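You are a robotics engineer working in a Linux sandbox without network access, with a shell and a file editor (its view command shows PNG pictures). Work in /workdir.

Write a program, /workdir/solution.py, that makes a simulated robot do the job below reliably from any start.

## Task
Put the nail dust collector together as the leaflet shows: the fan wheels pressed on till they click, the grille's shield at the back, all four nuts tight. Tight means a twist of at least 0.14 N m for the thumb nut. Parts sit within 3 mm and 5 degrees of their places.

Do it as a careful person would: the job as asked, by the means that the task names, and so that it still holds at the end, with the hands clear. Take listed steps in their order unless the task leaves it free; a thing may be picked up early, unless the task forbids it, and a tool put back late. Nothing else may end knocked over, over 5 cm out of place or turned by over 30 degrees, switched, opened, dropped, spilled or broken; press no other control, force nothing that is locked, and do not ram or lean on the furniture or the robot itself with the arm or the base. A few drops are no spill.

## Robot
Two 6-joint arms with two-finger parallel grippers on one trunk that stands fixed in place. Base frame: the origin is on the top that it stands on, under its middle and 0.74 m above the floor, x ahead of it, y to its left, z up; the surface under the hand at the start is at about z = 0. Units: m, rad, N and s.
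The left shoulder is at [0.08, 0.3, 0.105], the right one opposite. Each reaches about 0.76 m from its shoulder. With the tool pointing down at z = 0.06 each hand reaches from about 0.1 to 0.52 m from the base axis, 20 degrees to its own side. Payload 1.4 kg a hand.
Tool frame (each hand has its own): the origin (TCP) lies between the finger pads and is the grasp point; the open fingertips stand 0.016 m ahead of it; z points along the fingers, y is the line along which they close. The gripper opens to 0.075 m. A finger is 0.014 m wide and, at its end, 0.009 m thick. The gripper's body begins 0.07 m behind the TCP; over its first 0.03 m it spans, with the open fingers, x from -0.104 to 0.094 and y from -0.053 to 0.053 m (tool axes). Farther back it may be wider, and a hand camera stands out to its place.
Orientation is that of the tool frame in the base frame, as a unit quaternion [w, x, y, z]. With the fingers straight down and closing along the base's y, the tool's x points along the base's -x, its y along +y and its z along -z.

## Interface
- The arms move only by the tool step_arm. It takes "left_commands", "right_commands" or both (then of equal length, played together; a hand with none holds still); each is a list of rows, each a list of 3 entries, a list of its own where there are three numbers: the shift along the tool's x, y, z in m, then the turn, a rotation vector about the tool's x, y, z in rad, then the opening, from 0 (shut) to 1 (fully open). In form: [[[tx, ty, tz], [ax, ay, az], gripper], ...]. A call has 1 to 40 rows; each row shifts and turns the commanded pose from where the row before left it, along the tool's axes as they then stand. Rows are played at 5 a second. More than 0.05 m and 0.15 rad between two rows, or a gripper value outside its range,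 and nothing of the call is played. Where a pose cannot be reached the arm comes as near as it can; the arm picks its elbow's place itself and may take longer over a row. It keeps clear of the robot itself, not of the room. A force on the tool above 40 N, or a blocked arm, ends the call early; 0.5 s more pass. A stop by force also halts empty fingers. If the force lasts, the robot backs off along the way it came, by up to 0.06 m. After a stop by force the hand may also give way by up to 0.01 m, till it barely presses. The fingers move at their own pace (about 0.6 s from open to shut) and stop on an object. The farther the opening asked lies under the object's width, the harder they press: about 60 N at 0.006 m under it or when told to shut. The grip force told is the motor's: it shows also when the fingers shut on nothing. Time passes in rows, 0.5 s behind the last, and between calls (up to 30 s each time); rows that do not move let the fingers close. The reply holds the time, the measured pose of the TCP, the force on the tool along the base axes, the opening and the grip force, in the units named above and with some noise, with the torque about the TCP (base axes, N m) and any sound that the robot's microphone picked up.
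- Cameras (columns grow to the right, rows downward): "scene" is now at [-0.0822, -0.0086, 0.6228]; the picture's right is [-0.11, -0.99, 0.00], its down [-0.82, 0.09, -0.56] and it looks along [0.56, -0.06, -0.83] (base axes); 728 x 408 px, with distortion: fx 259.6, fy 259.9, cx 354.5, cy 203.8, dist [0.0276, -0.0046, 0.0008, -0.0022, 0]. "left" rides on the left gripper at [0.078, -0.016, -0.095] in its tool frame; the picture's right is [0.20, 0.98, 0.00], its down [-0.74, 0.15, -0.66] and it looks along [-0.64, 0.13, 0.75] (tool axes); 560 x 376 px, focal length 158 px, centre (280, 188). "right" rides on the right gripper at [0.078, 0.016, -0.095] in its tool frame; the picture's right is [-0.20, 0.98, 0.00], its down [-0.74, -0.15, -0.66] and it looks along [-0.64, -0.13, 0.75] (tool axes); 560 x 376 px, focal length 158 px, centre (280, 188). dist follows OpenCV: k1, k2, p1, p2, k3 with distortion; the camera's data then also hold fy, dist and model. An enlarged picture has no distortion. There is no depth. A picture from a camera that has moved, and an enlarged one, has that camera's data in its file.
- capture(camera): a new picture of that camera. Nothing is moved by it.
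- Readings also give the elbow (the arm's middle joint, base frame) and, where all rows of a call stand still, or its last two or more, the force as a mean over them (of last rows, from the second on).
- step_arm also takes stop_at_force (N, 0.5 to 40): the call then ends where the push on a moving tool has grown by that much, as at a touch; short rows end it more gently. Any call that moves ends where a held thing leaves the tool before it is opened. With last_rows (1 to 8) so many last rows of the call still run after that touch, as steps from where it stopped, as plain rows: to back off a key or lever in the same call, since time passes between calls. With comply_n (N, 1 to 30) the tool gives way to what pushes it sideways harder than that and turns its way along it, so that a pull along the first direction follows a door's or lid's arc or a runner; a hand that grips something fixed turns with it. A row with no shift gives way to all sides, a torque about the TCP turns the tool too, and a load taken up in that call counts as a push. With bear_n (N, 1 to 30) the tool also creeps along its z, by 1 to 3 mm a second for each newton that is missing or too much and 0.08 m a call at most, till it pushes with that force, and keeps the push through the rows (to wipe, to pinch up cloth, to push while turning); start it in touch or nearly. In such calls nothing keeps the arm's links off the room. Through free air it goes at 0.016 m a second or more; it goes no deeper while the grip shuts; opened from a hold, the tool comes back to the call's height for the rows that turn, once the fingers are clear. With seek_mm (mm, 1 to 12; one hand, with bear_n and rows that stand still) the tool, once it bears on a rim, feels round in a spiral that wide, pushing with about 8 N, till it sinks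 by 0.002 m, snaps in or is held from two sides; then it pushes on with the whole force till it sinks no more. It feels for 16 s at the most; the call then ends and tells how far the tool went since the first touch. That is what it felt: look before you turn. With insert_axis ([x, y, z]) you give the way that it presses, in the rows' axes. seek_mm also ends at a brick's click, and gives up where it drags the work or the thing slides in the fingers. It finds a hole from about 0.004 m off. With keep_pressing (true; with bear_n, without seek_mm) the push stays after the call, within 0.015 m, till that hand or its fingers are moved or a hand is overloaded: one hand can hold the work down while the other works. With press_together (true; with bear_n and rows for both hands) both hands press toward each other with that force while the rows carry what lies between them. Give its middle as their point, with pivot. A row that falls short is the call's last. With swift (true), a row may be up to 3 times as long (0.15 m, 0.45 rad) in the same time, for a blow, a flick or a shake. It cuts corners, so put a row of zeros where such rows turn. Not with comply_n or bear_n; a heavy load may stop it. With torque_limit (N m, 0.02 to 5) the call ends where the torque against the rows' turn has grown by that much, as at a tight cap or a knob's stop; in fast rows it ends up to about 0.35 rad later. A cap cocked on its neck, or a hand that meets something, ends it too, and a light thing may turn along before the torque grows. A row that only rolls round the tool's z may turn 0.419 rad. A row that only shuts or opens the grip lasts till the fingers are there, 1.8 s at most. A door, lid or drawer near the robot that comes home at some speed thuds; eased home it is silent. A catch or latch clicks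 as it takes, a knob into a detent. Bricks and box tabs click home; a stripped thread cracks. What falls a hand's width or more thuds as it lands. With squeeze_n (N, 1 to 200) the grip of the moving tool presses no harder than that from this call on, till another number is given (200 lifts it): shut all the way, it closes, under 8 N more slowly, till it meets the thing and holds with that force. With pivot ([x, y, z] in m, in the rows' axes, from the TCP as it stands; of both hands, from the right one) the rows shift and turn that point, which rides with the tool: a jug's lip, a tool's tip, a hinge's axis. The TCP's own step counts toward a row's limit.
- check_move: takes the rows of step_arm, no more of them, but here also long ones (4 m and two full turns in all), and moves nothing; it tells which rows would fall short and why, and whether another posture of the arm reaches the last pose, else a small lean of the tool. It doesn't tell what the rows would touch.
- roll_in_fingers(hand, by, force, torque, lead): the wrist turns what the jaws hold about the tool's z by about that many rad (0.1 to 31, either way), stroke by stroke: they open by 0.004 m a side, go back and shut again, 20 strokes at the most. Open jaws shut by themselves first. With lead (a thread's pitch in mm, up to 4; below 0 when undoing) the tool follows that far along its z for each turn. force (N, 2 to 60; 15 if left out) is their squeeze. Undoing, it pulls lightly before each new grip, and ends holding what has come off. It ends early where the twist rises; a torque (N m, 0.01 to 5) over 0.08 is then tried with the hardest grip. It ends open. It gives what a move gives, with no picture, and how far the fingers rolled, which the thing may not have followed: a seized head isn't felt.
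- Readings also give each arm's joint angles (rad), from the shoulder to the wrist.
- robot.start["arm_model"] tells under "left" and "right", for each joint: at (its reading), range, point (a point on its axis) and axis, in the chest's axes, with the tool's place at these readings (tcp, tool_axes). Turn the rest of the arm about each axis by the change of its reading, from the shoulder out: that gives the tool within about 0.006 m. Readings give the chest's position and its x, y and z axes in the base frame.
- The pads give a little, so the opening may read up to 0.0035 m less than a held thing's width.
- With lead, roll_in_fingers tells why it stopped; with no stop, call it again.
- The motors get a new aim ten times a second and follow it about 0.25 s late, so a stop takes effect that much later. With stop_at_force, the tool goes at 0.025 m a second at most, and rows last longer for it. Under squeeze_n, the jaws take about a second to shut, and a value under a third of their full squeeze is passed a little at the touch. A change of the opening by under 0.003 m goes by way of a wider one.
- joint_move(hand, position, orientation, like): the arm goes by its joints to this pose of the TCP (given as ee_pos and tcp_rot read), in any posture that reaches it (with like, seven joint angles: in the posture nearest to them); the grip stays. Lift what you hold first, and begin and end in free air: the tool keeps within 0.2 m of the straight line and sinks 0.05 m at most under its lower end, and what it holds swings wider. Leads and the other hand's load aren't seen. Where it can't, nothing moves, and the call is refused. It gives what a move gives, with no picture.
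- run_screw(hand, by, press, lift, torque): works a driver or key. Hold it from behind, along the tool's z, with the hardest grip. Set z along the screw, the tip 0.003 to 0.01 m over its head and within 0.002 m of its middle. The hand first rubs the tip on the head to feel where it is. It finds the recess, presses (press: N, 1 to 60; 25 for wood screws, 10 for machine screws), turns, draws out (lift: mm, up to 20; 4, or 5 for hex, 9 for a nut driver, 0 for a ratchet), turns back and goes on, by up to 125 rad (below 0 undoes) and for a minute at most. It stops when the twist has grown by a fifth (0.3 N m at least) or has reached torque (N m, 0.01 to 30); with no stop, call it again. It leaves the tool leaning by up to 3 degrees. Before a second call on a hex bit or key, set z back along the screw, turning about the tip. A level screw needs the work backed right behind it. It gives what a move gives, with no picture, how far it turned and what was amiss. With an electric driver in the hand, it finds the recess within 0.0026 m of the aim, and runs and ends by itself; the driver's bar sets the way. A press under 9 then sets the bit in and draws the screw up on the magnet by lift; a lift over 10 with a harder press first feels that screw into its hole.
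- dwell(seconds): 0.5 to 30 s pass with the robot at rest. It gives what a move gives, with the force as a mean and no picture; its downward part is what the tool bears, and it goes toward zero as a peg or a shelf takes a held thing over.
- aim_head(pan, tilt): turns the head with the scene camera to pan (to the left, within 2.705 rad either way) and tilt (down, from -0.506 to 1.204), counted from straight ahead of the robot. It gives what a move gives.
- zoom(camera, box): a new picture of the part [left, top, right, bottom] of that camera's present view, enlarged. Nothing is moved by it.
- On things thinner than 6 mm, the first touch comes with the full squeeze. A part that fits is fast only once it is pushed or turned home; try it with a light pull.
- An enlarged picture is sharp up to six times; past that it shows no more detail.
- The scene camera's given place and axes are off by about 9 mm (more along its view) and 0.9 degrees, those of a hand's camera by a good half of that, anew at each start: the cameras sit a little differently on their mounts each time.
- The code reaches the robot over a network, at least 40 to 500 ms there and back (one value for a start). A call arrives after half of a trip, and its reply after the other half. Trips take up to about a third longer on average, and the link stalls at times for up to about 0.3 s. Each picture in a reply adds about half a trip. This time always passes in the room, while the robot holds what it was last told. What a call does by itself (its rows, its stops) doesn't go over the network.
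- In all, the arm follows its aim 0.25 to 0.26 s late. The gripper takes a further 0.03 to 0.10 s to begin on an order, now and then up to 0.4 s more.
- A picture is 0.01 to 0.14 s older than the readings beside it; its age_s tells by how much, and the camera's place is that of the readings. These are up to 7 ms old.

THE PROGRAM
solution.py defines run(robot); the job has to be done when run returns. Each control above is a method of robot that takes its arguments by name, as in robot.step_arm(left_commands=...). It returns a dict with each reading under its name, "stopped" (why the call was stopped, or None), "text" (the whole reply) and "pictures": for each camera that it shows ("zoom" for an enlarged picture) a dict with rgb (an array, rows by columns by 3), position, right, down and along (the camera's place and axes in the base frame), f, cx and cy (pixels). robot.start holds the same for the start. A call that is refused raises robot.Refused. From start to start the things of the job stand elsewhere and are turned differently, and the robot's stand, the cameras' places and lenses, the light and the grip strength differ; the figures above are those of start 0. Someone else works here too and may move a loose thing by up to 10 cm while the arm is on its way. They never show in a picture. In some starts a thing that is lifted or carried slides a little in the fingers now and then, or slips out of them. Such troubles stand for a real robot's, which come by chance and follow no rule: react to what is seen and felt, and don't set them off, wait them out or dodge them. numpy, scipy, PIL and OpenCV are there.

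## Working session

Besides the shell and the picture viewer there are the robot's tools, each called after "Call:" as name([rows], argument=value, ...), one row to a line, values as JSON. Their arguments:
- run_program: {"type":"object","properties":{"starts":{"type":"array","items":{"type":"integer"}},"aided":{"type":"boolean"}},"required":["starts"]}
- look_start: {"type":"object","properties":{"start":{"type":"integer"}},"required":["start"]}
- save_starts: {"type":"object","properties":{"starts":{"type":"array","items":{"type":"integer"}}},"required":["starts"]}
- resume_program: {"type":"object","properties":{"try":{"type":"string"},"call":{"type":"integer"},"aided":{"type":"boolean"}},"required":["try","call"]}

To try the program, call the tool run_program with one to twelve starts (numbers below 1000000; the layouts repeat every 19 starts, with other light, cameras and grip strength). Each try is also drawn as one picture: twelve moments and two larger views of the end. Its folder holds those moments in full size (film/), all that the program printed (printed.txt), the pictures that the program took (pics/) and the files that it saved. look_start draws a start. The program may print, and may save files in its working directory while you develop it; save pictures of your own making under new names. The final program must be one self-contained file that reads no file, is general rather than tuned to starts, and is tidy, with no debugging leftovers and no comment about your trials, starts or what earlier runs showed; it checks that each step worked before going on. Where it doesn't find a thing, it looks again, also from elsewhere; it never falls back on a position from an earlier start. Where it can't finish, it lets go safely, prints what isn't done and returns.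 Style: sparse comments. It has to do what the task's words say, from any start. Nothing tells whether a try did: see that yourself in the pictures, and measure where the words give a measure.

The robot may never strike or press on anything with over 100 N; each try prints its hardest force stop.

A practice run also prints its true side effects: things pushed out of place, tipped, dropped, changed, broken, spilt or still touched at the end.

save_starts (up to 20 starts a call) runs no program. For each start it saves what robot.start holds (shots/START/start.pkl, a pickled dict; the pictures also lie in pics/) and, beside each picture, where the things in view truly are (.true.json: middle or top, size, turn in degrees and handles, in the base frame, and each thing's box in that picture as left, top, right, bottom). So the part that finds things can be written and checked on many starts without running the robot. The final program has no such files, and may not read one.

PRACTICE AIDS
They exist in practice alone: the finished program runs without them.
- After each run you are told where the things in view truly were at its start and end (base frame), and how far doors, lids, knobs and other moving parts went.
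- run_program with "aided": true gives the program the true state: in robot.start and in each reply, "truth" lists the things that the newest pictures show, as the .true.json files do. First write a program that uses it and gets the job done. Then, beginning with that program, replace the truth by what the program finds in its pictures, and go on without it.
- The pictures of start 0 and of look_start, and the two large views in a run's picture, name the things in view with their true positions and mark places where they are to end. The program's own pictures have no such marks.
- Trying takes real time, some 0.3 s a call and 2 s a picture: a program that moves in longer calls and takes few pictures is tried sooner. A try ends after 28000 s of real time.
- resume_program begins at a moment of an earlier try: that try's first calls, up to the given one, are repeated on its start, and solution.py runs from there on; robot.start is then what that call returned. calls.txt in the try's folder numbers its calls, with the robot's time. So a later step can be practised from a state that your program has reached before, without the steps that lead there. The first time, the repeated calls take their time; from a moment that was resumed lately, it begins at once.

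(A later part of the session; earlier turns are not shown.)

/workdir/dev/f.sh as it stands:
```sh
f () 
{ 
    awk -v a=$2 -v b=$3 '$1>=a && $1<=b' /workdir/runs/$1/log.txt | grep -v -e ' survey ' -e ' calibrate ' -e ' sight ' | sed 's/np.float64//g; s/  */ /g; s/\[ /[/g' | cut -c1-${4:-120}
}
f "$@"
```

```bash
cd /workdir; cat src/s9_job.py
```

```text
# ---------------------------------------------------------------- the job

PARK = np.array([0, -.35, .85, .3, 1.57, 0])
ORDER = [(kind, i) for kind in ('motor', 'wheel', 'guard', 'filter', 'grille', 'nut', 'rest')
         for i in range(len(SEATS[kind][0]))]


class Eyes:
    """What the robot knows of the table, and the moves that it makes to find out."""

    def __init__(self, robot):
        self.robot, self.arm = robot, Arm(robot)
        self.calibration = Calibration(self.arm)
        self.case = Thing('case', np.eye(4))
        self.things, self.seated = [], {}
        self.fixed, self.table, self.eye = robot_relief(self.arm), None, None
        self.held, self.grip, self.source = None, None, None
        self.ready, self.troubles, self.random = False, 0, np.random.default_rng(0)

    def others(self, *skip):
        return [t for t in self.things if t is not self.held and t not in skip]

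    def loose(self, kind=None):
        return [t for t in self.others(self.case) if t.seat is None and kind in (None, t.kind)]

    def missing(self, kind):
        return len(SEATS[kind][0]) - sum(t.kind == kind for t in self.things)

    def set_case(self, T):
        self.case.T = levelled(T)
        for thing in self.seated.values():
            thing.T = self.case.T @ thing.seat

    def hand(self):
        points = hand_points(max(self.arm.gap, self.arm.opening))
        return points if self.held is None else np.vstack([points, move(inv(self.grip), self.held.shape.sole)])

    def travel(self, goal):
        """Goes to a posture, or as near above it as is safe for a fast move."""
        arm = self.arm
        for _ in range(2):
            path = plan_travel(arm.target, goal, self.hand(), self.others(), self.fixed)
            if path is None:
                raise Trouble('no way leads there')
            # The first joint has some play, so it always arrives from the same side.
            path[-2:, 0] = path[-1, 0] + RUN_UP[0]
            stopped = arm.follow(list(path)) or arm.play([arm.aim - BASE * RUN_UP * k for k in (.5, 1)])
            if stopped:
                raise Trouble(f'the arm was stopped: {stopped}')
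            if not arm.fell_short():
                return
        raise Trouble('the arm does not get there')

    def occluders(self, view, thing, case=None):
        camera, case = inv(view.T), self.case.T if case is None else case
        near = [(t.shape, case if t is self.case else t.T if t.seat is None else case @ t.seat)
                for t in self.others(thing) if apart(t.T, view.T) < .35 or apart(t.T, thing.T) < .2]
        if self.held is not None and thing is not self.held:
            near.append((self.held.shape, self.arm.tool @ inv(self.grip)))
        return [(shape, camera @ T) for shape, T in near]

    def measure(self, thing, view, T=None, across=.008, depth=.0035, lean=.009, turn=.04, rounds=2):
        """A thing's pose in a hand camera picture, and how well it matches."""
        T = thing.T if T is None else T
        seen = inv(view.T) @ T
        spread = [across, across, depth, lean, lean, .001 if thing.shape.round else turn]
        span = np.clip(2 * across * view.f / max(seen[2, 3], .05), 5, 70)
        seen, quality, _ = locate(view, thing.shape, seen, spread, span, self.occluders(view, thing), rounds=rounds)
        note('measure', thing.kind, round(quality, 2), untwist(inv(T) @ view.T @ seen) / MMDEG, pic=(view, thing.shape, seen))
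        return view.T @ seen, quality

    def hide(self, view, things):
        for thing in things:
            for points in hulls(thing.shape, thing.T):
                X = move(inv(view.T), points)
                if X[:, 2].min() > .01:
                    view.cover(X)

    def survey(self, anchored=False):
        """Finds all loose parts with the scene camera; anchored, it trusts the case to be where it is known."""
        robot = self.robot
        if self.eye is None:
            self.arm.follow([PARK])
            robot.aim_head(pan=-.45, tilt=.95)
        else:
            self.travel(PARK)
        whole = robot.capture(camera='scene')['pictures']['scene']
        size = np.tile(whole['rgb'].shape[1::-1], 2)
        boxes = [np.array([x - .34, y - .19, x + .34, y + .19]) * whole['f'] + [whole['cx'], whole['cy']] * 2
                 for y in (-.36, 0, .36) for x in (-.32, .32)]
        view = mosaic([robot.zoom(camera='scene', box=np.clip(b, 0, size).tolist())['pictures']['zoom'] for b in boxes])
        first = self.eye is None
        view.T = view.T if first else self.eye
        cover_robot(view, self.arm.q)
        self.things = [self.case, *self.seated.values()]
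        T, quality = (None, 0) if first else self.measure(self.case, view, depth=.005, lean=.01)
        if quality < GOOD:
            anchored = False
            found = find(view, 'case', TABLE_MIDDLE, .45, slack=6 if first else 1)
            if not found:
                raise Trouble('the case is not in sight')
            T = found[0][1]
        if first or anchored:
            view.T = self.eye = (self.case.T if anchored else levelled(T)) @ inv(T) @ view.T
        if not anchored:
            self.set_case(T)
        if first:
            board = View(whole)
            board.T = view.T
            self.leaflet_seen = inv(view.T) @ find_leaflet(board, self.case.T[:2, 3])
        self.leaflet = Thing('leaflet', levelled(view.T @ self.leaflet_seen))
        self.fixed = np.maximum(Relief([self.leaflet], None, .006).map, robot_relief(self.arm))
        self.hide(view, [self.leaflet, *self.things])
        for kind in ('grille', 'rest', 'guard', 'filter', 'wheel', 'motor', 'nut'):
            if self.missing(kind) > 0:
                found = find(view, kind, TABLE_MIDDLE, TABLE_RADIUS, count=self.missing(kind))
                self.things += [Thing(kind, levelled(T)) for _, T in found]
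                self.hide(view, self.loose(kind))
                note('survey', kind, [(round(m, 2), *(T[:2, 3] / MM).round().tolist()) for m, T in found])
        if first or anchored and not self.seated:
            self.table = find_table(view, self.things)

    def calibrate(self, count):
        """Looks at the case from several sides to learn the arm's errors and the case's place."""
        arm, calibration, case = self.arm, self.calibration, self.case
        calibration.new_stand(case.T)
        relief, hand, random = Relief(self.others(), self.fixed, .03), hand_points(OPEN), np.random.default_rng(0)
        target, facing, postures = move(case.T, [0, .01, .04]), rot([0, 0, bearing_of(case.T)]), []
        for side, lean, roll, u, v, far in random.uniform([-.7, -1.1, -1.7, -.35, -.55, .18], [.7, 0, 1.7, .35, -.35, .27], (4000, 6)):
            R = facing @ rot([side, lean, 0]) @ DOWN @ rot([0, 0, roll])
            ray = CAMERA[:3, :3] @ unit([u, v, 1])
            q = ik(pose(target - R @ (ray * far + CAMERA[:3, 3]), R), -.06) if R[2] @ ray < -.65 else None
            if q is not None and len(postures) < 60 and relief.clearance(arm_points(q, hand)[0]) > .04:
                postures.append(q)
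        failures = 0
        while count:
            q = postures.pop(int(np.argmax([calibration.gain(q) - .15 * np.abs(q - arm.q).sum() for q in postures])))
            self.travel(q + RUN_UP)
            arm.follow([q], .01)
            view = arm.look()
            found = calibration.add(view, self.occluders(view, case))
            note('calibrate', calibration.x[:6] / DEG, calibration.x[6:9] / MM, STAND / MM)
            count, failures = count - found, failures + (not found)
            if failures > 3 or not postures:
                raise Trouble('the case is not where it was')
        self.set_case(calibration.stands[-1])

    def look_at(self, target, distance, attempt=0):
        found = lookouts(target, Relief(self.others(), self.fixed, .015), distance, attempt)
        if not found:
            raise Trouble('no posture gives a view')
        self.travel(min(found, key=lambda o: o[0] + .1 * np.abs(o[1] - self.arm.q).sum())[1])

    def confirm(self, thing):
        """Measures a loose part from here; where someone has moved it, it is looked for round about."""
        T, quality = self.measure(thing, self.arm.look(thing.corners(), .02))
        if quality < GOOD:
            view = self.arm.look()
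            self.hide(view, self.others(thing))
            found = find(view, thing.kind, thing.T[:2, 3], .13)
            note('refind', thing.kind, [(round(m, 2), *(T[:2, 3] / MM).round().tolist()) for m, T in found], pic=(view, thing.shape, inv(view.T) @ (found[0][1] if found else thing.T)))
            if not found:
                if thing is not self.case:
                    self.things.remove(thing)
                raise Trouble(f'the {thing.kind} is not where it was')
            T = found[0][1]
        if thing is self.case:
            self.set_case(T)
        thing.T = levelled(T)
        return T

    def search(self, kind):
        """Looks with the hand camera where the scene camera cannot, and then everywhere else."""
        behind = self.case.T[:2, 3] + unit(self.case.T[:2, 3] - self.eye[:2, 3]) * .15
        places = [polar(.12, -.3), behind] + [polar(r, b) for r, b in ((.2, 1.6), (.36, 1.2), (.3, .5), (.3, -.4), (.5, 0), (.6, -.35))]
        for place in places:
            try:
                self.look_at(np.r_[place, .01], .26)
            except Trouble:
                continue
            view = self.arm.look()
            self.hide(view, [self.leaflet, *self.others()])
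            cover_robot(view, self.arm.q)
            found = find(view, kind, place, .17, count=self.missing(kind))
            note('search', kind, place, [(round(m, 2), *(T[:2, 3] / MM).round().tolist()) for m, T in found], pic=(view, SHAPES[kind], inv(view.T) @ (found[0][1] if found else flat(*place))))
            self.things += [Thing(kind, levelled(T)) for _, T in found]
            if found:
                return
        raise Trouble(f'no {kind} is in sight')


class Hands(Eyes):
    """Picking up, putting down and dragging."""

    def room(self, thing, gap, margins=(.004, .008, .012)):
        return Room(self.others(thing), self.fixed, min(width_of(thing.kind) + gap, OPEN), margins)

    def holds(self, thing, place=None):
        """The holds that suit both the part where it lies and the place, the best first."""
        kind, room = thing.kind, self.room(thing, .022)
        if place is None:
            holds = ranked_holds(kind, thing.T, room)
        else:
            holds = ranked_holds(kind, thing.T, room, [-18] if kind == 'motor' else [-16, -8, 0, 8])
            room = self.seat_room(thing)
            holds = [(cost + best_turn(kind, place, G, room)[0], G) for cost, G in holds[:24]]
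        # After a setback, another hold gets its chance.
        holds = sorted([o for o in holds if o[0] < np.inf], key=lambda o: o[0] + self.troubles * self.random.random())
        if near_robot(thing.T):
            return list(islice((o for o in holds if self.arm.allows(ik(thing.T @ o[1]), width_of(kind) + .022)), 4))
        return holds

    def pick(self, thing, G):
        """Returns False if the part was not where the hold was planned for."""
        arm, kind, planned = self.arm, thing.kind, thing.T
        arm.opening = min(width_of(kind) + .022, OPEN)
        self.travel(above(ik(planned @ G), .045))
        T = self.confirm(thing)
        self.source = thing.T
        if thing.shape.round:
            T = on_level(T, (arm.tool @ arm.mount)[:3, 3], levelled(planned, T[2, 3] / 2 - MM if kind == 'nut' else T[2, 3]))
        if apart(T, planned) > .008 or abs(wrap(yaw_of(T) - yaw_of(planned))) > .12:
            return False
        return self.take(thing, levelled(T, np.clip(T[2, 3], -.007, .007)), G)

    def take(self, thing, T, G):
        arm, kind = self.arm, thing.kind
        q = ik(T @ G, .02)
        if q is None:
            return False
        # The fingertips find their place above the part, and then the shoulder alone lowers them.
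        depth = (HOLDS[kind][2] - HOLDS[kind][1][1] + 7) * MM
        lift = dip(q, depth)
        arm.follow([q - lift + RUN_UP], .015)
        miss = arm.settle(q - lift, tolerance=1.2 * MM)
        if miss > .005:
            return False
        arm.play(np.linspace(arm.aim, arm.aim + lift, 2 + int(depth / .005))[1:])
        note('at grasp', kind, round(miss / MM, 1), untwist(inv(fk(q)) @ arm.tool) / MMDEG, arm.lag / DEG)
        arm.grip(0)
        offset = untwist(inv(T @ G) @ arm.tool) * [1, 0, 1, 0, 1, 0]
        note('grip', round(arm.gap / MM, 1), arm.reply['right_grip_force'], offset / MMDEG)
        self.held, self.grip = thing, G @ twist(offset)
        if not -.005 < arm.gap - width_of(kind) < .004:
            self.release()
            raise Trouble(f'the fingers missed the {kind}')
        return True

    def check_held(self):
        if self.arm.gap < width_of(self.held.kind) - .005 or self.arm.gap < .0008:
            thing, self.held = self.held, None
            if thing is not self.case:
                self.things.remove(thing)
            raise Trouble(f'the {thing.kind} slipped out')

    def release(self, extra=.016, height=.035):
        thing, arm = self.held, self.arm
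        thing.T = levelled(arm.tool @ inv(self.grip)) if thing.seat is None else self.case.T @ thing.seat
        arm.play([(arm.aim + arm.reading) / 2, arm.reading - arm.lag])
        arm.grip(min(width_of(thing.kind) + extra, OPEN))
        self.held = None
        arm.shift(UP * height)

    def height(self, place):
        return move(inv(place), (self.arm.tool @ inv(self.grip))[:3, 3])[2]

    def put(self, T):
        arm = self.arm
        q = ik(T @ self.grip, .03)
        arm.shift(UP * .03)
        self.check_held()
        self.travel(above(q, .025))
        self.check_held()
        arm.follow([above(q, .012), q, above(q, -.006)], .008)
        note('put', untwist(inv(T) @ arm.tool @ inv(self.grip)) / MMDEG)
        if self.height(T) > .016:
            raise Trouble(f'the {self.held.kind} does not come down')
        self.release()

    def stow(self, thing, keep_off=()):
        """Takes a part to a clear place within easy reach."""
        for _ in range(4):
            self.bring_near(thing)
            places = free_places(thing, self.others(thing), self.fixed, self.table, keep_off)
            room = self.room(thing, .018)
            options = []
            for cost, G in self.holds(thing)[:6]:
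                for extra, place in places[:150:3]:
                    turns = turns_of(thing.kind, 45) if thing.shape.round else [np.eye(4)]
                    options += [(cost + extra + room.cost(place @ turn @ G), G, place @ turn) for turn in turns]
                    if min(o[0] for o in options) < cost + extra:
                        break
            for cost, G, place in sorted(options, key=lambda o: o[0])[:30]:
                if cost < np.inf and self.arm.allows(ik(place @ G), width_of(thing.kind) + .016):
                    break
            else:
                raise Trouble(f'there is no room for the {thing.kind}')
            note('stow', thing.kind, round(cost, 1), thing.T[:2, 3] / MM, place[:2, 3] / MM)
            if self.pick(thing, G):
                return self.put(place)
        raise Trouble(f'the {thing.kind} does not stay in place')

    def bring_near(self, thing):
        """Drags a part that cannot be gripped well where it lies, after clearing its way if need be."""
        for _ in range(7):
            holds = self.holds(thing)
            now = holds[0][0] if holds else np.inf
            if now < 4.5 or holds and thing.shape.round:
                return
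            cost, step = plan_drag(thing, self.others(thing), self.fixed, self.table)
            options = [(cost, None, step)]
            if cost > 5:
                for other in self.loose():
                    if other is not thing and reach_of(other.T) < reach_of(thing.T) and apart(other.T, thing.T) < .4:
                        cost, step = plan_drag(thing, self.others(thing, other), self.fixed, self.table)
                        holds = self.holds(other)
                        options.append((cost + 2 + (min(holds[0][0], 4) if holds else 4) / 2, other, step))
            cost, other, step = min(options, key=lambda o: o[0])
            note('bring', thing.kind, round(now, 1), [(round(c, 1), o and o.kind) for c, o, _ in options], step)
            if now < cost + 1:
                return
            if step is None:
                break
            if other is None:
                self.drag(thing, step)
            else:
                lane = np.vstack([footprint(thing.shape, T, .02) for T in (thing.T, pose(step) @ thing.T)])
                self.stow(other, [cv2.convexHull(lane)[:, 0]])
        raise Trouble(f'the {thing.kind} is out of reach')

    def drag(self, thing, step):
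        arm, planned = self.arm, thing.T
        room = Room(self.others(thing), self.fixed, 0)
        for step in (step, step / 2, step / 4):
            T = plan_press(thing, step, room)
            if T is not None:
                break
        else:
            raise Trouble(f'the {thing.kind} is out of reach')
        arm.opening = 0
        self.travel(above(ik(T), .035))
        seen = self.confirm(thing)
        q = ik(levelled(seen, seen[2, 3]) @ inv(planned) @ T, .03)
        if q is None or apart(seen, planned) > .012:
            return
        arm.follow([above(q, .012), q], .008)
        arm.play([arm.aim + lead(q, -7 * UP) * k for k in (.3, .6, 1, 1)])
        start = arm.tool[:3, 3]
        note('pressed', (start - fk(q)[:3, 3]) / MM)
        path, count = [], int(np.linalg.norm(step) / .01) + 1
        for _ in range(count):
            q = shifted(q, step / count)
            path.append(q + lead(q, 3 * unit(step) - 7 * UP))
        arm.follow(path, .008)
        moved = (arm.tool[:3, 3] - start) * [1, 1, 0]
        note('dragged', step / MM, moved / MM)
        arm.play([(arm.aim + arm.reading) / 2, arm.reading])
        arm.shift(UP * .05, .015)
        thing.T = pose(moved) @ thing.T
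        self.confirm(thing)

    def move_case(self):
        """Sets the case where the hand can come straight down on every stud."""
        arm, case = self.arm, self.case
        for _ in range(12):
            if max(reach_of(case.T @ pose([x * MM, y * MM, 0])) for x, y in STUDS) < .38:
                return
            holds = self.holds(case)
            for _, place, clash in case_places(case, self.loose(), self.fixed, self.table):
                room = Room(self.others(case, *clash), self.fixed, .03)
                options = [(cost + room.cost(place @ G), G) for cost, G in holds]
                cost, G = min(options, key=lambda o: o[0], default=(np.inf, None))
                if cost < np.inf:
                    break
            else:
                raise Trouble('there is no room for the case')
            note('case place', round(reach_of(place), 2), round(bearing_of(place) / DEG), round(yaw_of(place) / DEG), [t.kind for t in clash], round(cost, 1))
            if clash:
                for thing in sorted(clash, key=lambda t: -t.shape.half[0]):
                    self.stow(thing, [footprint(case.shape, place, .035)])
                self.survey()
            elif self.pick(case, G):
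                self.carry_case(place)
                self.calibrate(3)
                self.survey(anchored=True)
        raise Trouble('the case could not be brought near')

    def carry_case(self, place):
        arm, weight = self.arm, 9 * UP
        start, goal = arm.q, ik(place @ self.grip, .03)
        path = plan_travel(above(start, .02), above(goal, .02), self.hand(), self.others(), self.fixed, .022)
        if path is None:
            self.release()
            raise Trouble('no way leads there')
        arm.play([arm.aim + lead(start, weight) * k for k in (.3, .6, 1)])
        arm.follow([q + lead(q, weight) for q in (start, *path)], .012)
        note('carried', untwist(inv(place) @ arm.tool @ inv(self.grip)) / MMDEG, arm.gap / MM)
        self.check_held()
        arm.follow([q + lead(q, weight * k) for q, k in ((above(goal, .02), 1), (above(goal, -.003), 1), (goal, 0))], .006)
        self.release()
        self.set_case(self.case.T)
```

```bash
cd /workdir; cat src/s8_plan.py src/s5_world.py
```

```text
# ---------------------------------------------------------------- grasps and places

TIP = .016
# Width between the pads, the point that they take (y, z), the top of what they take, and the ways they may close.
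HOLDS = {
    'case': (10.4, (-18.6, 52), 65, (0, 180)),
    'motor': (32, (0, 17), 20, range(0, 360, 15)),
    'wheel': (23.3, (0, 13), 16, range(0, 360, 15)),
    'guard': (5.2, (0, 12), 22, (90, 270)),
    'filter': (6.2, (0, 15.5), 21, (90, 270)),
    'grille': (3.2, (48.8, 12), 28, (0, 180)),
    'nut': (21.5, (0, 9), 16, range(0, 360, 15)),
    'rest': (46, (0, 25), 36, (0, 180)),
}
# Places in the case, how far above its place a part first meets the case, and from how far it may slide home.
SEATS = {
    'motor': ([(x, y, 5.4) for x, y in WELLS], 11, 2.5),
    'wheel': ([(x, y, 23) for x, y in WELLS], 10, 2),
    'guard': ([(0, 29.5, 40)], 24.8, 0),
    'filter': ([(-43.6, 29.5, 43), (43.6, 29.5, 43)], 21.8, 0),
    'grille': ([(0, 29.5, 64.8)], 14.2, 0),
    'nut': ([(x, y, 67.8) for x, y in STUDS], 11.2, 5),
    'rest': ([(0, -57, 42.8)], 5, 0),
}
# The hand's tilt that keeps the fingers' broad backs off the wells.
TILTS = {'motor': -18, 'wheel': -8}
# Where the fingertips may press to drag a part.
PRESS = {
    'motor': [(0, 0, 27.5)],
    'wheel': [(0, 0, 16)],
    'guard': [(x, 0, 2.8) for x in (-68, -35, 35, 68)],
    'filter': [(x, y, 8.8) for x in (-23, 23) for y in (-25, 0, 25)],
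    'grille': [(x, 0, 3) for x in (-70, 0, 70)],
    'nut': [(0, 0, 16.4)],
    'rest': [(x, 0, 35) for x in (-60, -30, 0, 30, 60)],
}


def width_of(kind):
    return HOLDS[kind][0] * MM


def turns_of(kind, step=15):
    """The turns about its upright axis that leave a part looking the same."""
    if SHAPES[kind].round:
        return [flat(0, 0, a * DEG) for a in range(0, 360, step)]
    return [np.eye(4)] if kind in ('case', 'grille') else [np.eye(4), flat(0, 0, np.pi)]


def hold(kind, yaw, tilt):
    """The tool's pose in the part's frame."""
    y, z = np.array(HOLDS[kind][1]) * MM
    # Long parts are taken off their middle, so that the camera sees their near end.
    aside = {'grille': .024, 'rest': .016}.get(kind, 0)
    return flat(0, y, yaw, z) @ pose([-aside, 0, 0], DOWN @ rot([0, tilt, 0])) @ pose([0, 0, .005 - TIP])


def strain(q):
    """Grows as the joints near their limits."""
    room = np.minimum(q - Q_LOW, Q_HIGH - q) / [.3, .3, .5, .15, .3, .3]
    return (np.maximum(1 - room, 0) ** 2).sum() * 2 + .15 * abs(q[5])


class Room:
    """Judges tool poses against the things that stand around."""

    def __init__(self, things, fixed, gap, margins=(.004, .008, .012)):
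        self.tight, *self.wider = (Relief(things, fixed, margin) for margin in margins)
        self.hand = hand_points(gap)
        self.sightline = np.linspace([0, 0, TIP], CAMERA[:3, 3], 12)

    def cost(self, T):
        q = ik(T)
        if q is None:
            return np.inf
        P, shoulder, axis = arm_points(q, self.hand)
        hand, upper_arm = P[:len(self.hand)] - shoulder, rot(axis * q[1])[:, 2]
        folded = np.linalg.norm(hand - np.outer(np.clip(hand @ upper_arm, 0, .264), upper_arm), axis=1).min()
        P[:, 2] -= .08 * np.clip(np.linalg.norm(P - T[:3, 3], axis=1) - .04, 0, .12)
        if folded < .03 or self.tight.clearance(P) < 0:
            return np.inf
        crowded = np.mean([relief.clearance(P) < 0 for relief in self.wider]) + 70 * max(.06 - folded, 0)
        return strain(q) + 1.5 * crowded + 2 * (self.tight.clearance(move(T, self.sightline)) < 0)


def near_robot(T):
    return np.hypot(*T[:2, 3]) < .19 or reach_of(T) < .18


def ranked_holds(kind, T, room, tilts=range(-40, 41, 8)):
    """Feasible holds as (cost, tool pose in the part's frame), the cheapest first."""
    options = []
    for penalty, tilt in sorted((abs(tilt - TILTS.get(kind, 0)) / 8 + 2 * (abs(tilt + 4) > 15), tilt) for tilt in tilts):
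        if options and min(o[0] for o in options) < penalty - 2 and not near_robot(T):
            break
        holds = [hold(kind, yaw * DEG, tilt * DEG) for yaw in HOLDS[kind][3]]
        options += [(cost + penalty, G) for G in holds for cost in [room.cost(T @ G)] if cost < np.inf]
    return sorted(options, key=lambda o: o[0])


def best_turn(kind, place, G, room, step=15):
    """The cost and pose of the easiest way to set a part, held by G, at a place."""
    tool = raised(place, SEATS[kind][2] * MM)
    return min([(room.cost(tool @ turn @ G), place @ turn) for turn in turns_of(kind, step)], key=lambda o: o[0])


def dip(q, depth):
    """The turn of the shoulder alone that lowers the tool by depth; the other joints then stay stuck where they are."""
    return SHOULDER * depth / max(reach_of(fk(q)) - .02, .1)


def lookouts(target, relief, distance, seed=0):
    """Postures from which the hand camera sees a point, as (cost, posture)."""
    random, hand, found = np.random.default_rng(seed), hand_points(OPEN), []
    facing = rot([0, 0, np.arctan2(*(target[:2] - FOOT)[::-1])])
    for side, lean, roll, u, v, far in random.uniform([-.7, -1.35, -1.9, -1, -.8, .85], [.7, .2, 1.9, 1, -.3, 1.25], (2500, 6)):
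        R = facing @ rot([side, lean, 0]) @ DOWN @ rot([0, 0, roll])
        ray = CAMERA[:3, :3] @ unit([u, v, 1])
        slant = np.arccos(-R[2] @ ray)
        q = ik(pose(target - R @ (ray * far * distance + CAMERA[:3, 3]), R)) if slant < 1.05 else None
        if q is None or relief.clearance(arm_points(q, hand)[0]) < .035:
            continue
        hidden = relief.clearance(target - np.outer(np.linspace(.25, 1, 10), R @ ray * distance)) < 0
        found.append((2 * slant ** 2 + u * u + 8 * (v + .5) ** 2 + 3 * hidden + strain(q) / 3, q))
        if len(found) == 70:
            break
    return found


def footprint(shape, T, margin=0.):
    if shape.round:
        a = np.linspace(0, 2 * np.pi, 12, endpoint=False)
        ring = np.c_[np.cos(a), np.sin(a)] * (shape.half + margin)
    else:
        ring = np.array([[1, 1], [1, -1], [-1, -1], [-1, 1]]) * (shape.half + margin)
    return move(T, np.c_[ring, np.zeros(len(ring))])[:, :2].astype(np.float32)


def overlap(a, b):
    return cv2.intersectConvexConvex(a / MM, b / MM)[0]


def inside(hull, points):
    return all(cv2.pointPolygonTest(hull, (float(x), float(y)), False) >= 0 for x, y in points)


def case_places(case, others, fixed, table):
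    """Places for the case with every stud in easy reach, and the parts in the way of each; the best first."""
    options = []
    prints = [footprint(t.shape, t.T) for t in others]
    blocked = Relief([], fixed, .03)
    for reach in (.27, .29, .31, .33, .35):
        for bearing in np.arange(0, 56, 5) * DEG:
            for flip in (0, np.pi):
                for skewed in (0, -12, 12, -24, 24):
                    T = flat(*polar(reach, bearing), bearing + np.pi / 2 + flip + skewed * DEG)
                    far = max(reach_of(T @ pose([x * MM, y * MM, 0])) for x, y in STUDS)
                    if far > .37 or not inside(table, footprint(case.shape, T)) or blocked.at(move(T, case.shape.sole)).any():
                        continue
                    area = footprint(case.shape, T, .022)
                    clash = [t for t, p in zip(others, prints) if overlap(area, p) > 0]
                    cost = (sum({'nut': 1, 'motor': 1, 'wheel': 1.3}.get(t.kind, 20) for t in clash) + abs(skewed) / 30 + abs(reach - .33) * 15
                            + abs(wrap(yaw_of(T) - yaw_of(case.T))) + (flip > 0))
                    options.append((cost, T, clash))
    return sorted(options, key=lambda o: o[0])


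def free_places(thing, others, fixed, table, keep_off=()):
    """Clear places on the table for a part as (cost, pose), the best first."""
    taken = (Relief(others, fixed).map > 0).astype(np.uint8)
    outside = np.ones_like(taken)
    cv2.fillConvexPoly(outside, Relief.cell(table)[:, ::-1].astype(np.int32), 0)
    for area in keep_off:
        cv2.fillConvexPoly(taken, Relief.cell(area)[:, ::-1].astype(np.int32), 1)
    space = cv2.distanceTransform(1 - taken, cv2.DIST_L2, 3) * Relief.CELL
    space = np.minimum(space, cv2.distanceTransform(1 - outside, cv2.DIST_L2, 3) * Relief.CELL + .01) * (1 - outside)
    options = []
    for yaw in [0] if thing.shape.round else np.arange(0, 360, 20) * DEG:
        sole = thing.shape.sole[:, :2] @ rot([0, 0, yaw])[:2, :2].T
        for reach in np.arange(.17, .52, .02):
            for bearing in np.arange(-25, 115, 1.1 / reach) * DEG:
                xy = polar(reach, bearing)
                room = space[tuple(Relief.cell(sole + xy).T)].min()
                if room > .012 and np.hypot(*xy) > .13:
                    options.append((.05 / min(room, .04) + 4 * np.linalg.norm(xy - thing.T[:2, 3])
                                    + 25 * max(abs(reach - .32) - .06, 0) + 2 * (np.hypot(*xy) < .19), xy, yaw))
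    return [(cost, flat(*xy, yaw)) for cost, xy, yaw in sorted(options, key=lambda o: o[0])[:400]]


def plan_drag(thing, others, fixed, table):
    """The shift that best brings a far part to where it can be gripped."""
    relief = Relief(others, fixed, .008)
    room = Room(others, fixed, width_of(thing.kind) + .025, (.008, .016))
    sole = move(thing.T, thing.shape.sole)
    options = []
    for turn in np.arange(-80, 81, 10) * DEG:
        way = -rot([0, 0, bearing_of(thing.T) + turn])[0] * [1, -1, 0]
        bumps = 0
        for length in np.arange(.02, .33, .02):
            T = pose(way * length) @ thing.T
            heights = relief.at(sole + way * length)
            if heights.max() > .045 or not inside(table, [T[:2, 3]]):
                break
            bumps += np.mean(heights > 0)
            holds = ranked_holds(thing.kind, T, room, range(-32, 33, 8)) if reach_of(T) < .62 else []
            cost = holds[0][0] if holds else 8 + 40 * max(reach_of(T) - .45, 0)
            options.append((cost + 10 * length + 60 * bumps + 3 * (bumps > 0), way * length))
            if cost < 1:
                break
    return min(options, key=lambda o: o[0]) if options else (np.inf, None)


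def plan_press(thing, step, room):
    """The pose from which the shut fingertips best press on a part to drag it."""
    options = []
    for point, side, tilt, roll in product(np.array(PRESS[thing.kind]) * MM, np.array([0, 20, -20, -40, -60]) * DEG,
                                           np.arange(0, 70, 5) * DEG, (1.5, -1.5, 0)):
        touch = move(thing.T, point)
        R = rot([0, 0, bearing_of(thing.T) + side]) @ rot([0, -tilt, 0]) @ DOWN @ rot([0, 0, roll])
        T = pose(touch + (.001 + .009 * np.sin(tilt)) * UP - R[:, 2] * TIP, R)
        q = ik(T)
        if q is not None:
            # Swung far to the right, the shoulder comes close to the leaflet.
            options.append((2 * tilt + abs(side) + (roll == 0) + 20 * np.linalg.norm(touch[:2] - FOOT)
                            + 60 * np.hypot(*point[:2]) + 15 * max(-.42 - q[0], 0), T))
    best = np.inf, None
    for cost, T in sorted(options, key=lambda o: o[0]):
        if cost < best[0]:
            best = min(best, (cost + sum(room.cost(pose(step * k) @ T) for k in (0, .5, 1)), T), key=lambda o: o[0])
    return best[1]


# ---------------------------------------------------------------- the things on the table

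class Thing:
    def __init__(self, kind, T):
        self.kind, self.shape, self.T = kind, SHAPES[kind], T
        self.seat, self.fast, self.turned = None, False, 0.

    def corners(self, T=None):
        x, y = self.shape.half
        box = [(a, b, c) for a in (-x, x) for b in (-y, y) for c in (0, self.shape.top)]
        return move(self.T if T is None else T, box)


class Relief:
    """Heights over the table, spread sideways by a margin."""
    CELL, LOW, SIZE = .002, np.array([-.3, -1.]), np.array([640, 760])

    def __init__(self, things, fixed=None, margin=0.):
        self.map = np.zeros(self.SIZE, np.float32) if fixed is None else fixed.copy()
        for thing in things:
            corners = thing.corners()
            (i, j), (k, m) = self.cell(corners.min(0)), self.cell(corners.max(0)) + 2
            xy = self.LOW + self.CELL * np.stack(np.mgrid[i:k, j:m], -1)
            h = thing.shape.height(move(inv(levelled(thing.T)), np.dstack([xy, 0 * xy[..., 0]]))[..., :2])
            patch = self.map[i:k, j:m]
            patch[:] = np.maximum(patch, np.where(h > 0, h + thing.T[2, 3], 0)[:patch.shape[0], :patch.shape[1]])
        size = 2 * int(round(margin / self.CELL)) + 1
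        self.map = cv2.dilate(self.map, cv2.getStructuringElement(cv2.MORPH_ELLIPSE, (size, size)))

    @classmethod
    def cell(cls, P):
        return np.clip(np.rint((P[..., :2] - cls.LOW) / cls.CELL).astype(int), 0, cls.SIZE - 1)

    def at(self, P):
        i = self.cell(P)
        return self.map[i[..., 0], i[..., 1]]

    def clearance(self, P):
        return (P[..., 2] - self.at(P)).min(-1)


def robot_relief(arm):
    """The arm's own foot, the idle hand and the camera's pole, the last also where the controller takes it to be."""
    q = np.array([1.4, -.1, 2.1, 1.1, 1.57, 0])
    error = (move(fk(q + arm.error(q)), -.085 * UP) - move(fk(q), -.085 * UP) + STAND)[:2]
    foot, heights = FOOT + STAND[:2], np.zeros(Relief.SIZE, np.float32)
    discs = [(foot + [0, y], .04, .012) for y in (-.065, -.03, .03, .065)]
    discs += [((0, 0), .04, .1), (error, .048, .115), (foot, .045, .12), ((0, 0), .025, .7), (error, .03, .7)]
    for xy, radius, height in discs:
        cv2.circle(heights, Relief.cell(np.array(xy))[::-1].tolist(), int(radius / Relief.CELL), height, -1)
    heights[:Relief.cell(np.array([.52, 0]))[0], Relief.cell(np.array([0, .23]))[1]:] = .7
    return heights


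def arm_points(q, hand):
    """Points on the hand and the links, and the shoulder's place and axis."""
    T, joints, axes = chain(q)
    links = np.vstack([np.linspace(joints[1], joints[2], 7)[3:], np.linspace(joints[2], joints[3], 6), joints[4:]])
    behind = np.cross(UP, axes[1])
    around = [axes[1] * a + behind * b - .035 * UP for a, b in ((-.04, 0), (0, -.04), (.04, 0), (0, .04))]
    return np.vstack([move(T, hand), *[links + step for step in around]]), joints[1], axes[1]


def plan_travel(start, goal, hand, things, fixed, room=.018):
    """A way between two postures: the shoulder rises over the parts, and it bends round what is tall."""
    low, tight, wide = Relief(things, None, .012), Relief([], fixed, .002), Relief([], fixed, .026)
    lifts, random = np.arange(0, 1.1, .025), np.random.default_rng(0)

    def risk(P):
        return 9 * (low.clearance(P) < room) + 9 * (tight.clearance(P) < 0) + .3 * (wide.clearance(P) < room)

    def straight(a, b):
        length = max(np.linalg.norm(fk(a)[:3, 3] - fk(b)[:3, 3]) / .015, np.abs(b - a).max() / .08)
        return np.linspace(a, b, int(length) + 2)

    def least_lift(q):
        P, pivot, axis = arm_points(q, hand)
        turns = np.array([rot(-axis * lift).T for lift in lifts])
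        return lifts[np.argmin(lifts + risk((P - pivot) @ turns + pivot))]

    def lifted(line):
        # The shoulder's angle follows the hull of its limits, so the arm rises once and comes down once.
        limit = line[:, 1] - [least_lift(q) for q in line]
        limit = np.minimum(limit, np.minimum(np.r_[limit[1:], limit[-1]], np.r_[limit[0], limit[:-1]]) + .01)
        hull = [0]
        while hull[-1] < len(line) - 1:
            i = hull[-1]
            hull.append(i + 1 + int(np.argmin((limit[i + 1:] - limit[i]) / np.arange(1, len(line) - i))))
        line[:, 1] = np.maximum(np.interp(np.arange(len(line)), hull, limit[hull]), Q_LOW[1])
        return line

    best = np.inf, np.inf, None
    for attempt in range(40):
        via = start + (goal - start) * random.uniform(-.1, 1.1, 6) + random.normal(size=6) * .007 * attempt
        via = np.clip(via, Q_LOW + .05, Q_HIGH - .05)
        line = lifted(np.vstack([straight(start, via), straight(via, goal)[1:]]) if attempt else straight(start, goal))
        risks = [risk(arm_points(q, hand)[0]) for q in line]
        best = min(best, (sum(risks) + .05 * len(line), sum(risks), line), key=lambda o: o[0])
        if best[1] < .06 * attempt + .01:
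            break
    return best[2] if best[1] < 25 else None
```

```bash
cd /workdir; grep -n TROUBLE runs/039_start12/log.txt | cut -c1-150; cat /tmp/dp | tail -30
```

```text
67:113 247s TROUBLE the motor did not go in 
83:142 302s TROUBLE the motor did not go in 
120:201 408s TROUBLE the motor did not go in 
136:230 464s TROUBLE the motor did not go in 
152:259 519s TROUBLE the motor did not go in 
168:287 574s TROUBLE the motor did not go in 
184:315 629s TROUBLE the motor did not go in 
200:343 682s TROUBLE the motor did not go in 
8 2 nut->[ 0.31 -0.18] stow-whe stow-nut stow-gri drag-gua(10 q1=-0.43 t25) drag-fil(12 q1=-0.35 t20) drag-fil(26 q1=-0.29 t40) turns:15 drag-res(24 q1=-0.27 t50) 27s
9 2 motor->[0.16 0.11] stow-mot stow-nut stow-nut seat-motor:3.3 stow-fil drag-gua(12 q1=-0.41 t15) drag-res(20 q1=-0.21 t40) 34s
10 2 motor->[ 0.34 -0.09] stow-mot stow-nut stow-nut stow-nut drag-gua(4 q1=-0.39 t50) drag-gua(2 q1=-0.35 t55) drag-fil(14 q1=-0.22 t20) stow-fil drag-gua(16 q1=-0.38 t45) stow-gri drag-gua(16 q1=-0.20 t30) drag-fil(22 q1=-0.31 t45) turns:16 drag-res(26 q1=-0.26 t55) 56s
11 2 guard->[ 0.55 -0.74] stow-mot stow-nut stow-nut seat-motor:3.2 stow-gri drag-gua(28 q1=-0.51 t50) drag-fil(28 q1=-0.27 t55) absent-filter drag-res(28 q1=-0.27 t60) 26s
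12 2 wheel->[ 0.03 -0.12] stow-mot drag-gua(6 q1=-0.41 t55) stow-gua drag-fil(18 q1=-0.28 t35) drag-res(20 q1=-0.24 t40) 32s
13 2 nut->[ 0.27 -0.15] stow-nut stow-nut stow-gri drag-gua(12 q1=-0.43 t35) drag-fil(18 q1=-0.30 t30) drag-fil(28 q1=-0.44 t55) drag-res(28 q1=-0.26 t60) 26s
14 2 nut->[0.18 0.07] stow-mot stow-nut stow-nut stow-nut stow-mot seat-motor:3.3 drag-gua(6 q1=-0.41 t10) drag-fil(2 q1=-0.12 t5) drag-fil(20 q1=-0.21 t30) drag-res(18 q1=-0.18 t35) 27s
15 2 case->[ 0.59 -0.28] stow-whe stow-nut stow-gri drag-gua(20 q1=-0.48 t45) drag-fil(20 q1=-0.34 t35) drag-fil(26 q1=-0.48 t60) turns:16 drag-res(30 q1=-0.12 t65) 26s
16 2 motor->[ 0.22 -0.15] stow-nut stow-mot stow-gri drag-gua(30 q1=-0.45 t50) drag-fil(14 q1=-0.26 t25) drag-fil(32 q1=-0.40 t65) drag-res(24 q1=-0.23 t50) 28s
17 2 nut->[ 0.5  -0.14] stow-nut stow-nut motor@2.8 stow-gri drag-gua(18 q1=-0.46 t40) drag-fil(10 q1=-0.40 t20) drag-fil(24 q1=-0.34 t50) drag-res(24 q1=-0.29 t45) 42s
18 2 filter->[ 0.68 -0.58] stow-mot stow-mot stow-nut stow-gri drag-gua(12 q1=-0.39 t20) drag-fil(12 q1=-0.27 t10) drag-fil(20 q1=-0.26 t50) stow-nut turns:16 drag-res(24 q1=-0.23 t50) 48s
0 3 wheel->[ 0.14 -0.11] stow-mot stow-nut stow-nut drag-gua(10 q1=-0.42 t20) drag-fil(4 q1=-0.33 t5) drag-fil(22 q1=-0.41 t35) drag-res(20 q1=-0.16 t40) 39s
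1 3 wheel->[ 0.11 -0.19] stow-mot stow-nut stow-nut motor@4.2 stow-mot drag-gua(4 q1=-0.41 t5) drag-fil(20 q1=-0.25 t25) nut@3.8 drag-res(18 q1=-0.16 t35) 35s
2 3 wheel->[ 0.14 -0.2 ] stow-mot stow-nut drag-fil(16 q1=-0.27 t30) drag-res(22 q1=-0.27 t45) 34s
3 3 wheel->[ 0.23 -0.15] stow-whe stow-mot stow-nut drag-fil(14 q1=-0.25 t15) stow-fil stow-gri drag-gua(26 q1=-0.52 t45) drag-fil(24 q1=-0.30 t45) turns:15 drag-res(24 q1=-0.27 t50) 51s
4 3 guard->[ 0.52 -0.59] stow-whe stow-nut stow-nut drag-gua(6 q1=-0.42 t20) drag-fil(20 q1=-0.32 t30) drag-res(22 q1=-0.21 t45) 42s
5 3 grille->[ 0.42 -0.5 ] stow-whe stow-mot stow-nut stow-nut stow-gri drag-gua(16 q1=-0.45 t40) drag-fil(16 q1=-0.31 t15) drag-fil(24 q1=-0.27 t45) turns:16 drag-res(24 q1=-0.10 t50) 32s
6 3 nut->[ 0.41 -0.1 ] stow-nut stow-nut stow-fil drag-gua(16 q1=-0.45 t50) drag-fil(22 q1=-0.12 t30) drag-res(28 q1=-0.29 t65) 26s
7 3 motor->[ 0.38 -0.03] stow-whe motor@3.0 drag-fil(18 q1=-0.27 t30) drag-res(20 q1=-0.17 t40) 20s
8 3 guard->[ 0.54 -0.57] stow-whe stow-nut stow-nut stow-gri drag-gua(6 q1=-0.41 t10) drag-fil(12 q1=-0.35 t20) drag-fil(26 q1=-0.44 t45) drag-res(24 q1=-0.27 t50) 28s
9 3 nut->[ 0.29 -0.03] stow-mot stow-nut stow-nut stow-fil drag-gua(12 q1=-0.41 t15) drag-res(20 q1=-0.21 t40) 28s
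10 3 wheel->[ 0.13 -0.09] stow-mot stow-nut stow-nut stow-nut drag-gua(4 q1=-0.39 t50) drag-gua(2 q1=-0.35 t55) drag-fil(14 q1=-0.22 t20) stow-fil drag-gua(16 q1=-0.38 t45) FAIL there is no room for the grille 24s
11 3 motor->[ 0.36 -0.2 ] stow-mot stow-nut stow-nut seat-motor:3.2 drag-gua(12 q1=-0.40 t40) drag-fil(30 q1=-0.27 t55) absent-filter drag-res(28 q1=-0.27 t60) 21s
12 3 wheel->[ 0.24 -0.3 ] stow-mot drag-gua(6 q1=-0.41 t55) stow-gua drag-fil(18 q1=-0.28 t35) drag-res(20 q1=-0.24 t40) 34s
13 3 wheel->[ 0.21 -0.24] stow-nut stow-nut stow-gri drag-gua(12 q1=-0.43 t35) drag-fil(18 q1=-0.30 t30) drag-fil(28 q1=-0.44 t55) drag-res(28 q1=-0.26 t60) 33s
14 3 nut->[0.16 0.09] stow-mot stow-nut stow-nut stow-nut stow-mot seat-motor:3.3 drag-gua(6 q1=-0.41 t10) drag-fil(2 q1=-0.12 t5) drag-fil(18 q1=-0.21 t30) drag-res(18 q1=-0.18 t35) 30s
15 3 nut->[ 0.43 -0.09] stow-whe stow-nut stow-gri drag-gua(20 q1=-0.48 t45) drag-fil(20 q1=-0.34 t35) drag-fil(26 q1=-0.48 t60) turns:16 drag-res(30 q1=-0.12 t65) 30s
16 3 nut->[ 0.36 -0.07] stow-mot stow-nut stow-nut stow-gri drag-gua(30 q1=-0.45 t50) drag-fil(14 q1=-0.26 t25) drag-fil(32 q1=-0.36 t65) stow-nut turns:16 drag-res(24 q1=-0.23 t50) 35s
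17 3 nut->[ 0.4  -0.21] stow-nut stow-nut motor@2.8 stow-gri drag-gua(18 q1=-0.46 t40) drag-fil(10 q1=-0.40 t20) drag-fil(24 q1=-0.34 t50) drag-res(24 q1=-0.29 t45) 45s
18 3 wheel->[ 0.19 -0.09] stow-whe stow-mot stow-mot stow-nut drag-gua(8 q1=-0.39 t20) drag-fil(14 q1=-0.09 t15) drag-fil(20 q1=-0.24 t45) stow-nut turns:16 drag-res(24 q1=-0.23 t50) 36s
```

```bash
cd /workdir; bash dev/f.sh 039_start12 60 345 170 | head -120
```

```text
62 127s measure case 0.69 [-0.3 -0.2 -0.3 -0. 0. -0. ] #8
62 127s case place 0.35 55 145 [] 1.3 
65 146s measure case 0.74 [0.4 0.4 -0.8 0.6 -0.3 -0. ] #9
68 151s at grasp case 1.0 [0.8 -0.1 0.4 -0.5 0.3 -0.1] [0.4 -0.7 0.1 0.1 0.3 0.5] 
69 153s grip 9.8 50.6 [0.7 0. 1.6 -0. 0.4 -0. ] 
71 163s carried [-1.3 -5.4 24. -1.7 -0.1 0.1] 9.799999999999999 
96 205s measure case 0.74 [2.8 -1.4 1.9 -0. -0.2 0.4] #13
96 205s CHECKPOINT 0 
96 205s fetch motor [448.3 -86.6] [(1.7), (1.8), (1.8)] 
99 225s measure motor 0.78 [4.4 2.4 -4.1 -0. -0.2 0.2] #14
103 232s at grasp motor 0.9 [1.9 -0.6 1.2 -0. 0. -0.1] [0.2 -0.8 -0.2 0.2 0.4 0.4] 
104 234s grip 30.0 50.9 [2. -0. 1.3 -0. 0. 0. ] 
106 236s held 1 0.59 [0.3 -0.2 0.6 0.3 0.5 -0.4] #15
106 236s turn inf 
110 243s put [-0.9 2.5 -0.4 0.3 -0.1 0.1] 
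113 247s TROUBLE the motor did not go in 
125 260s measure case 0.73 [0. 0. 0.1 0. -0. -0. ] #16
125 260s fetch motor [445.8 -85.3] [(1.8), (1.8), (2.0)] 
128 280s measure motor 0.73 [4.5 2.8 -3.6 0.1 -0.1 -0.2] #17
132 287s at grasp motor 1.2 [-0.7 -1.1 -0.2 0.2 -0.5 0.1] [0.4 -0.9 -0.4 0.4 0.4 0.5] 
133 289s grip 30.1 50.3 [0.1 -0. 1.6 -0. -0.3 -0. ] 
135 291s held 1 0.55 [-0.1 -0.1 0.6 0.5 0.4 -0.1] #18
135 291s turn inf 
139 298s put [-1.9 3.3 0.1 0.2 -0. 0.5] 
142 302s TROUBLE the motor did not go in 
154 314s measure case 0.7 [0. 0. 0.1 0. -0. 0. ] #19
154 314s fetch motor [442.8 -83. ] [(1.9), (1.8), (1.7)] 
157 334s measure motor 0.73 [3.7 2.7 -2.8 -0. -0.1 -1.1] #20
161 342s at grasp motor 0.1 [-0.1 -1. -0.2 0.3 -0.1 -0.2] [0.4 -0.7 -0.5 0.3 0.5 0.6] 
162 343s grip 29.9 50.8 [-0.2 -0. 0.7 0. -0.2 -0. ] 
164 344s held 1 0.54 [0.8 0.1 -1.6 0.4 1.9 -0. ] #21
164 344s turn 2.7 
168 352s measure case 0.68 [1.2 -0.8 2. -0.3 -0.3 0.3] #22
172 362s settled 0.42 
173 362s held 0.4 0.61 [-0.1 -0.1 0.4 -0.1 -1. -0.2] #23
174 362s measure case 0.58 [0.6 -0.3 2.8 -0.2 -0.5 0.1] #24
174 362s hover [-0.9 -1.1 11.4 -1.1 -0.2 -0.4] 
175 366s settled 0.42 
176 366s held 0.4 0.57 [-0.7 -0.1 1.2 0.5 -0.8 -0.1] #25
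177 366s measure case 0.59 [-0.4 -0.2 2.8 -0.4 -0.5 -0.1] #26
177 366s hover [-0.2 -0.8 12. -0.7 0.7 0.2] 
178 371s dipped [-2.2 -0.1 4.9 -0.4 1.8 0.3] [-1.5, -1.0, 1.4] 
179 373s lowered [-0.6 0. -2. -0.1 0.6 0.2] [2.6, 2.9, 2.7] 
183 378s measure case 0.65 [0.5 2.9 2.8 -0.1 -0.3 -0.7] #27
184 378s measure motor 0.8 [-0.6 -1.1 -0.5 -0.6 -0. 0.2] #28
184 378s seated motor 0.8 [-0.6 -1.1 -0.5 -0.6 -0. 0.2] 
184 378s CHECKPOINT 1 
184 378s fetch motor [560.2 -152.8] [(1.7), (1.7), (1.8)] 
187 385s measure motor 0.67 [5.2 3.1 -4.8 0.1 0. 0.8] #29
191 393s at grasp motor 1.1 [1.3 0.4 0.9 -0.2 0.2 -0.1] [0.3 -0.4 -0.6 0.4 0.5 0.5] 
192 395s grip 30.7 51.0 [1. 0. 0.8 -0. 0.2 -0. ] 
194 396s held 1 0.56 [0.3 -0.1 0.5 0.1 -0.3 0.1] #30
194 396s turn inf 
198 404s put [-2.6 1.3 -3.8 -0.1 0.8 -0. ] 
201 408s TROUBLE the motor did not go in 
213 421s measure case 0.74 [-1.6 -0.3 0. 0. 0.1 -0.4] #31
213 421s fetch motor [556.8 -153.1] [(1.7), (2.1), (1.7)] 
216 441s measure motor 0.7 [5.4 4. -4.8 0.2 -0.1 0.6] #32
220 449s at grasp motor 1.0 [0.8 -0.1 2.5 -0.2 0.4 -0. ] [0.3 -1.1 0.2 -0.1 0.3 0.5] 
221 451s grip 30.1 51.1 [0.8 -0. 3.3 -0. 0.4 -0. ] 
223 452s held 1 0.53 [0.7 -0. -0.2 -0.1 0.2 0.1] #33
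223 452s turn inf 
227 460s put [-3.1 0.2 -4. -0.2 0.9 -0. ] 
230 464s TROUBLE the motor did not go in 
242 478s measure case 0.72 [0. 0. 0.1 0. 0. 0. ] #34
242 478s fetch motor [552.6 -153.4] [(1.8), (2.0), (1.9)] 
245 497s measure motor 0.72 [6. 3.5 -4. 0.5 -0.3 1.5] #35
249 504s at grasp motor 0.9 [1.2 -0.8 2.6 0.1 0.1 -0.1] [0.2 -0.9 -0.2 0.3 0.5 0.3] 
250 506s grip 30.2 50.5 [1.3 -0. 2.8 0. 0.2 -0. ] 
252 507s held 1 0.52 [-0.5 -0.2 0.1 -0.1 -0.3 0.1] #36
252 507s turn inf 
256 514s put [-3.7 -1.3 -3.4 -0.5 0.6 -0.1] 
259 519s TROUBLE the motor did not go in 
271 532s measure case 0.72 [-0. -0. 0.1 0. 0. -0. ] #37
271 532s fetch motor [549.9 -154.9] [(1.8), (2.0), (1.8)] 
274 554s measure motor 0.72 [6.1 3.3 -4.9 0.5 -0.2 1.2] #38
277 559s at grasp motor 1.1 [0. 0.9 -0.4 -0.1 -0.3 -0.1] [0.4 -0.8 -0.3 0.2 0.6 0.5] 
278 560s grip 30.5 51.2 [0.2 0. 0.9 0. 0. -0. ] 
280 562s held 1 0.56 [0. -0. 1. 0.2 -0.1 -0. ] #39
280 562s turn inf 
284 569s put [-2.5 0.4 -3.9 -0.4 0.8 -0.1] 
287 574s TROUBLE the motor did not go in 
299 588s measure case 0.71 [0. -0. 0.1 0. 0. -0. ] #40
299 588s fetch motor [546.7 -155.3] [(1.8), (1.7), (1.9)] 
302 607s measure motor 0.73 [6.5 2.2 -5.2 0.3 -0.3 1.3] #41
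305 613s at grasp motor 1.1 [1.7 0.1 0.2 -0.2 -0.1 -0.2] [0.3 -1.3 0.6 -0.2 0.4 0.5] 
306 615s grip 30.3 51.0 [1.4 -0. 0.3 -0. 0. -0. ] 
308 616s held 1 0.52 [-0.3 -0.2 1.4 -0.4 -0.3 0.1] #42
308 616s turn inf 
312 624s put [-3.7 -0.4 -3.7 -0.5 0.9 -0. ] 
315 629s TROUBLE the motor did not go in 
327 642s measure case 0.73 [-0. -0. 0.1 0. 0. 0. ] #43
327 642s fetch motor [543.6 -156.9] [(1.9), (1.8), (1.8)] 
330 661s measure motor 0.75 [6. 5.3 -4. 0.5 -0.6 -1. ] #44
333 667s at grasp motor 0.3 [0.4 0.8 1.7 -0.1 0.1 -0.2] [0.3 -0.4 -0.6 0.6 0.4 0.3] 
334 668s grip 30.3 50.9 [0.2 0. 1.5 0. 0. -0. ] 
336 670s held 1 0.53 [-0.5 0.1 -0.2 0.7 1.3 -0.3] #45
336 670s turn inf 
340 677s put [-3.7 1.4 -3.6 -0.2 1. 0.7] 
343 682s TROUBLE the motor did not go in 
```

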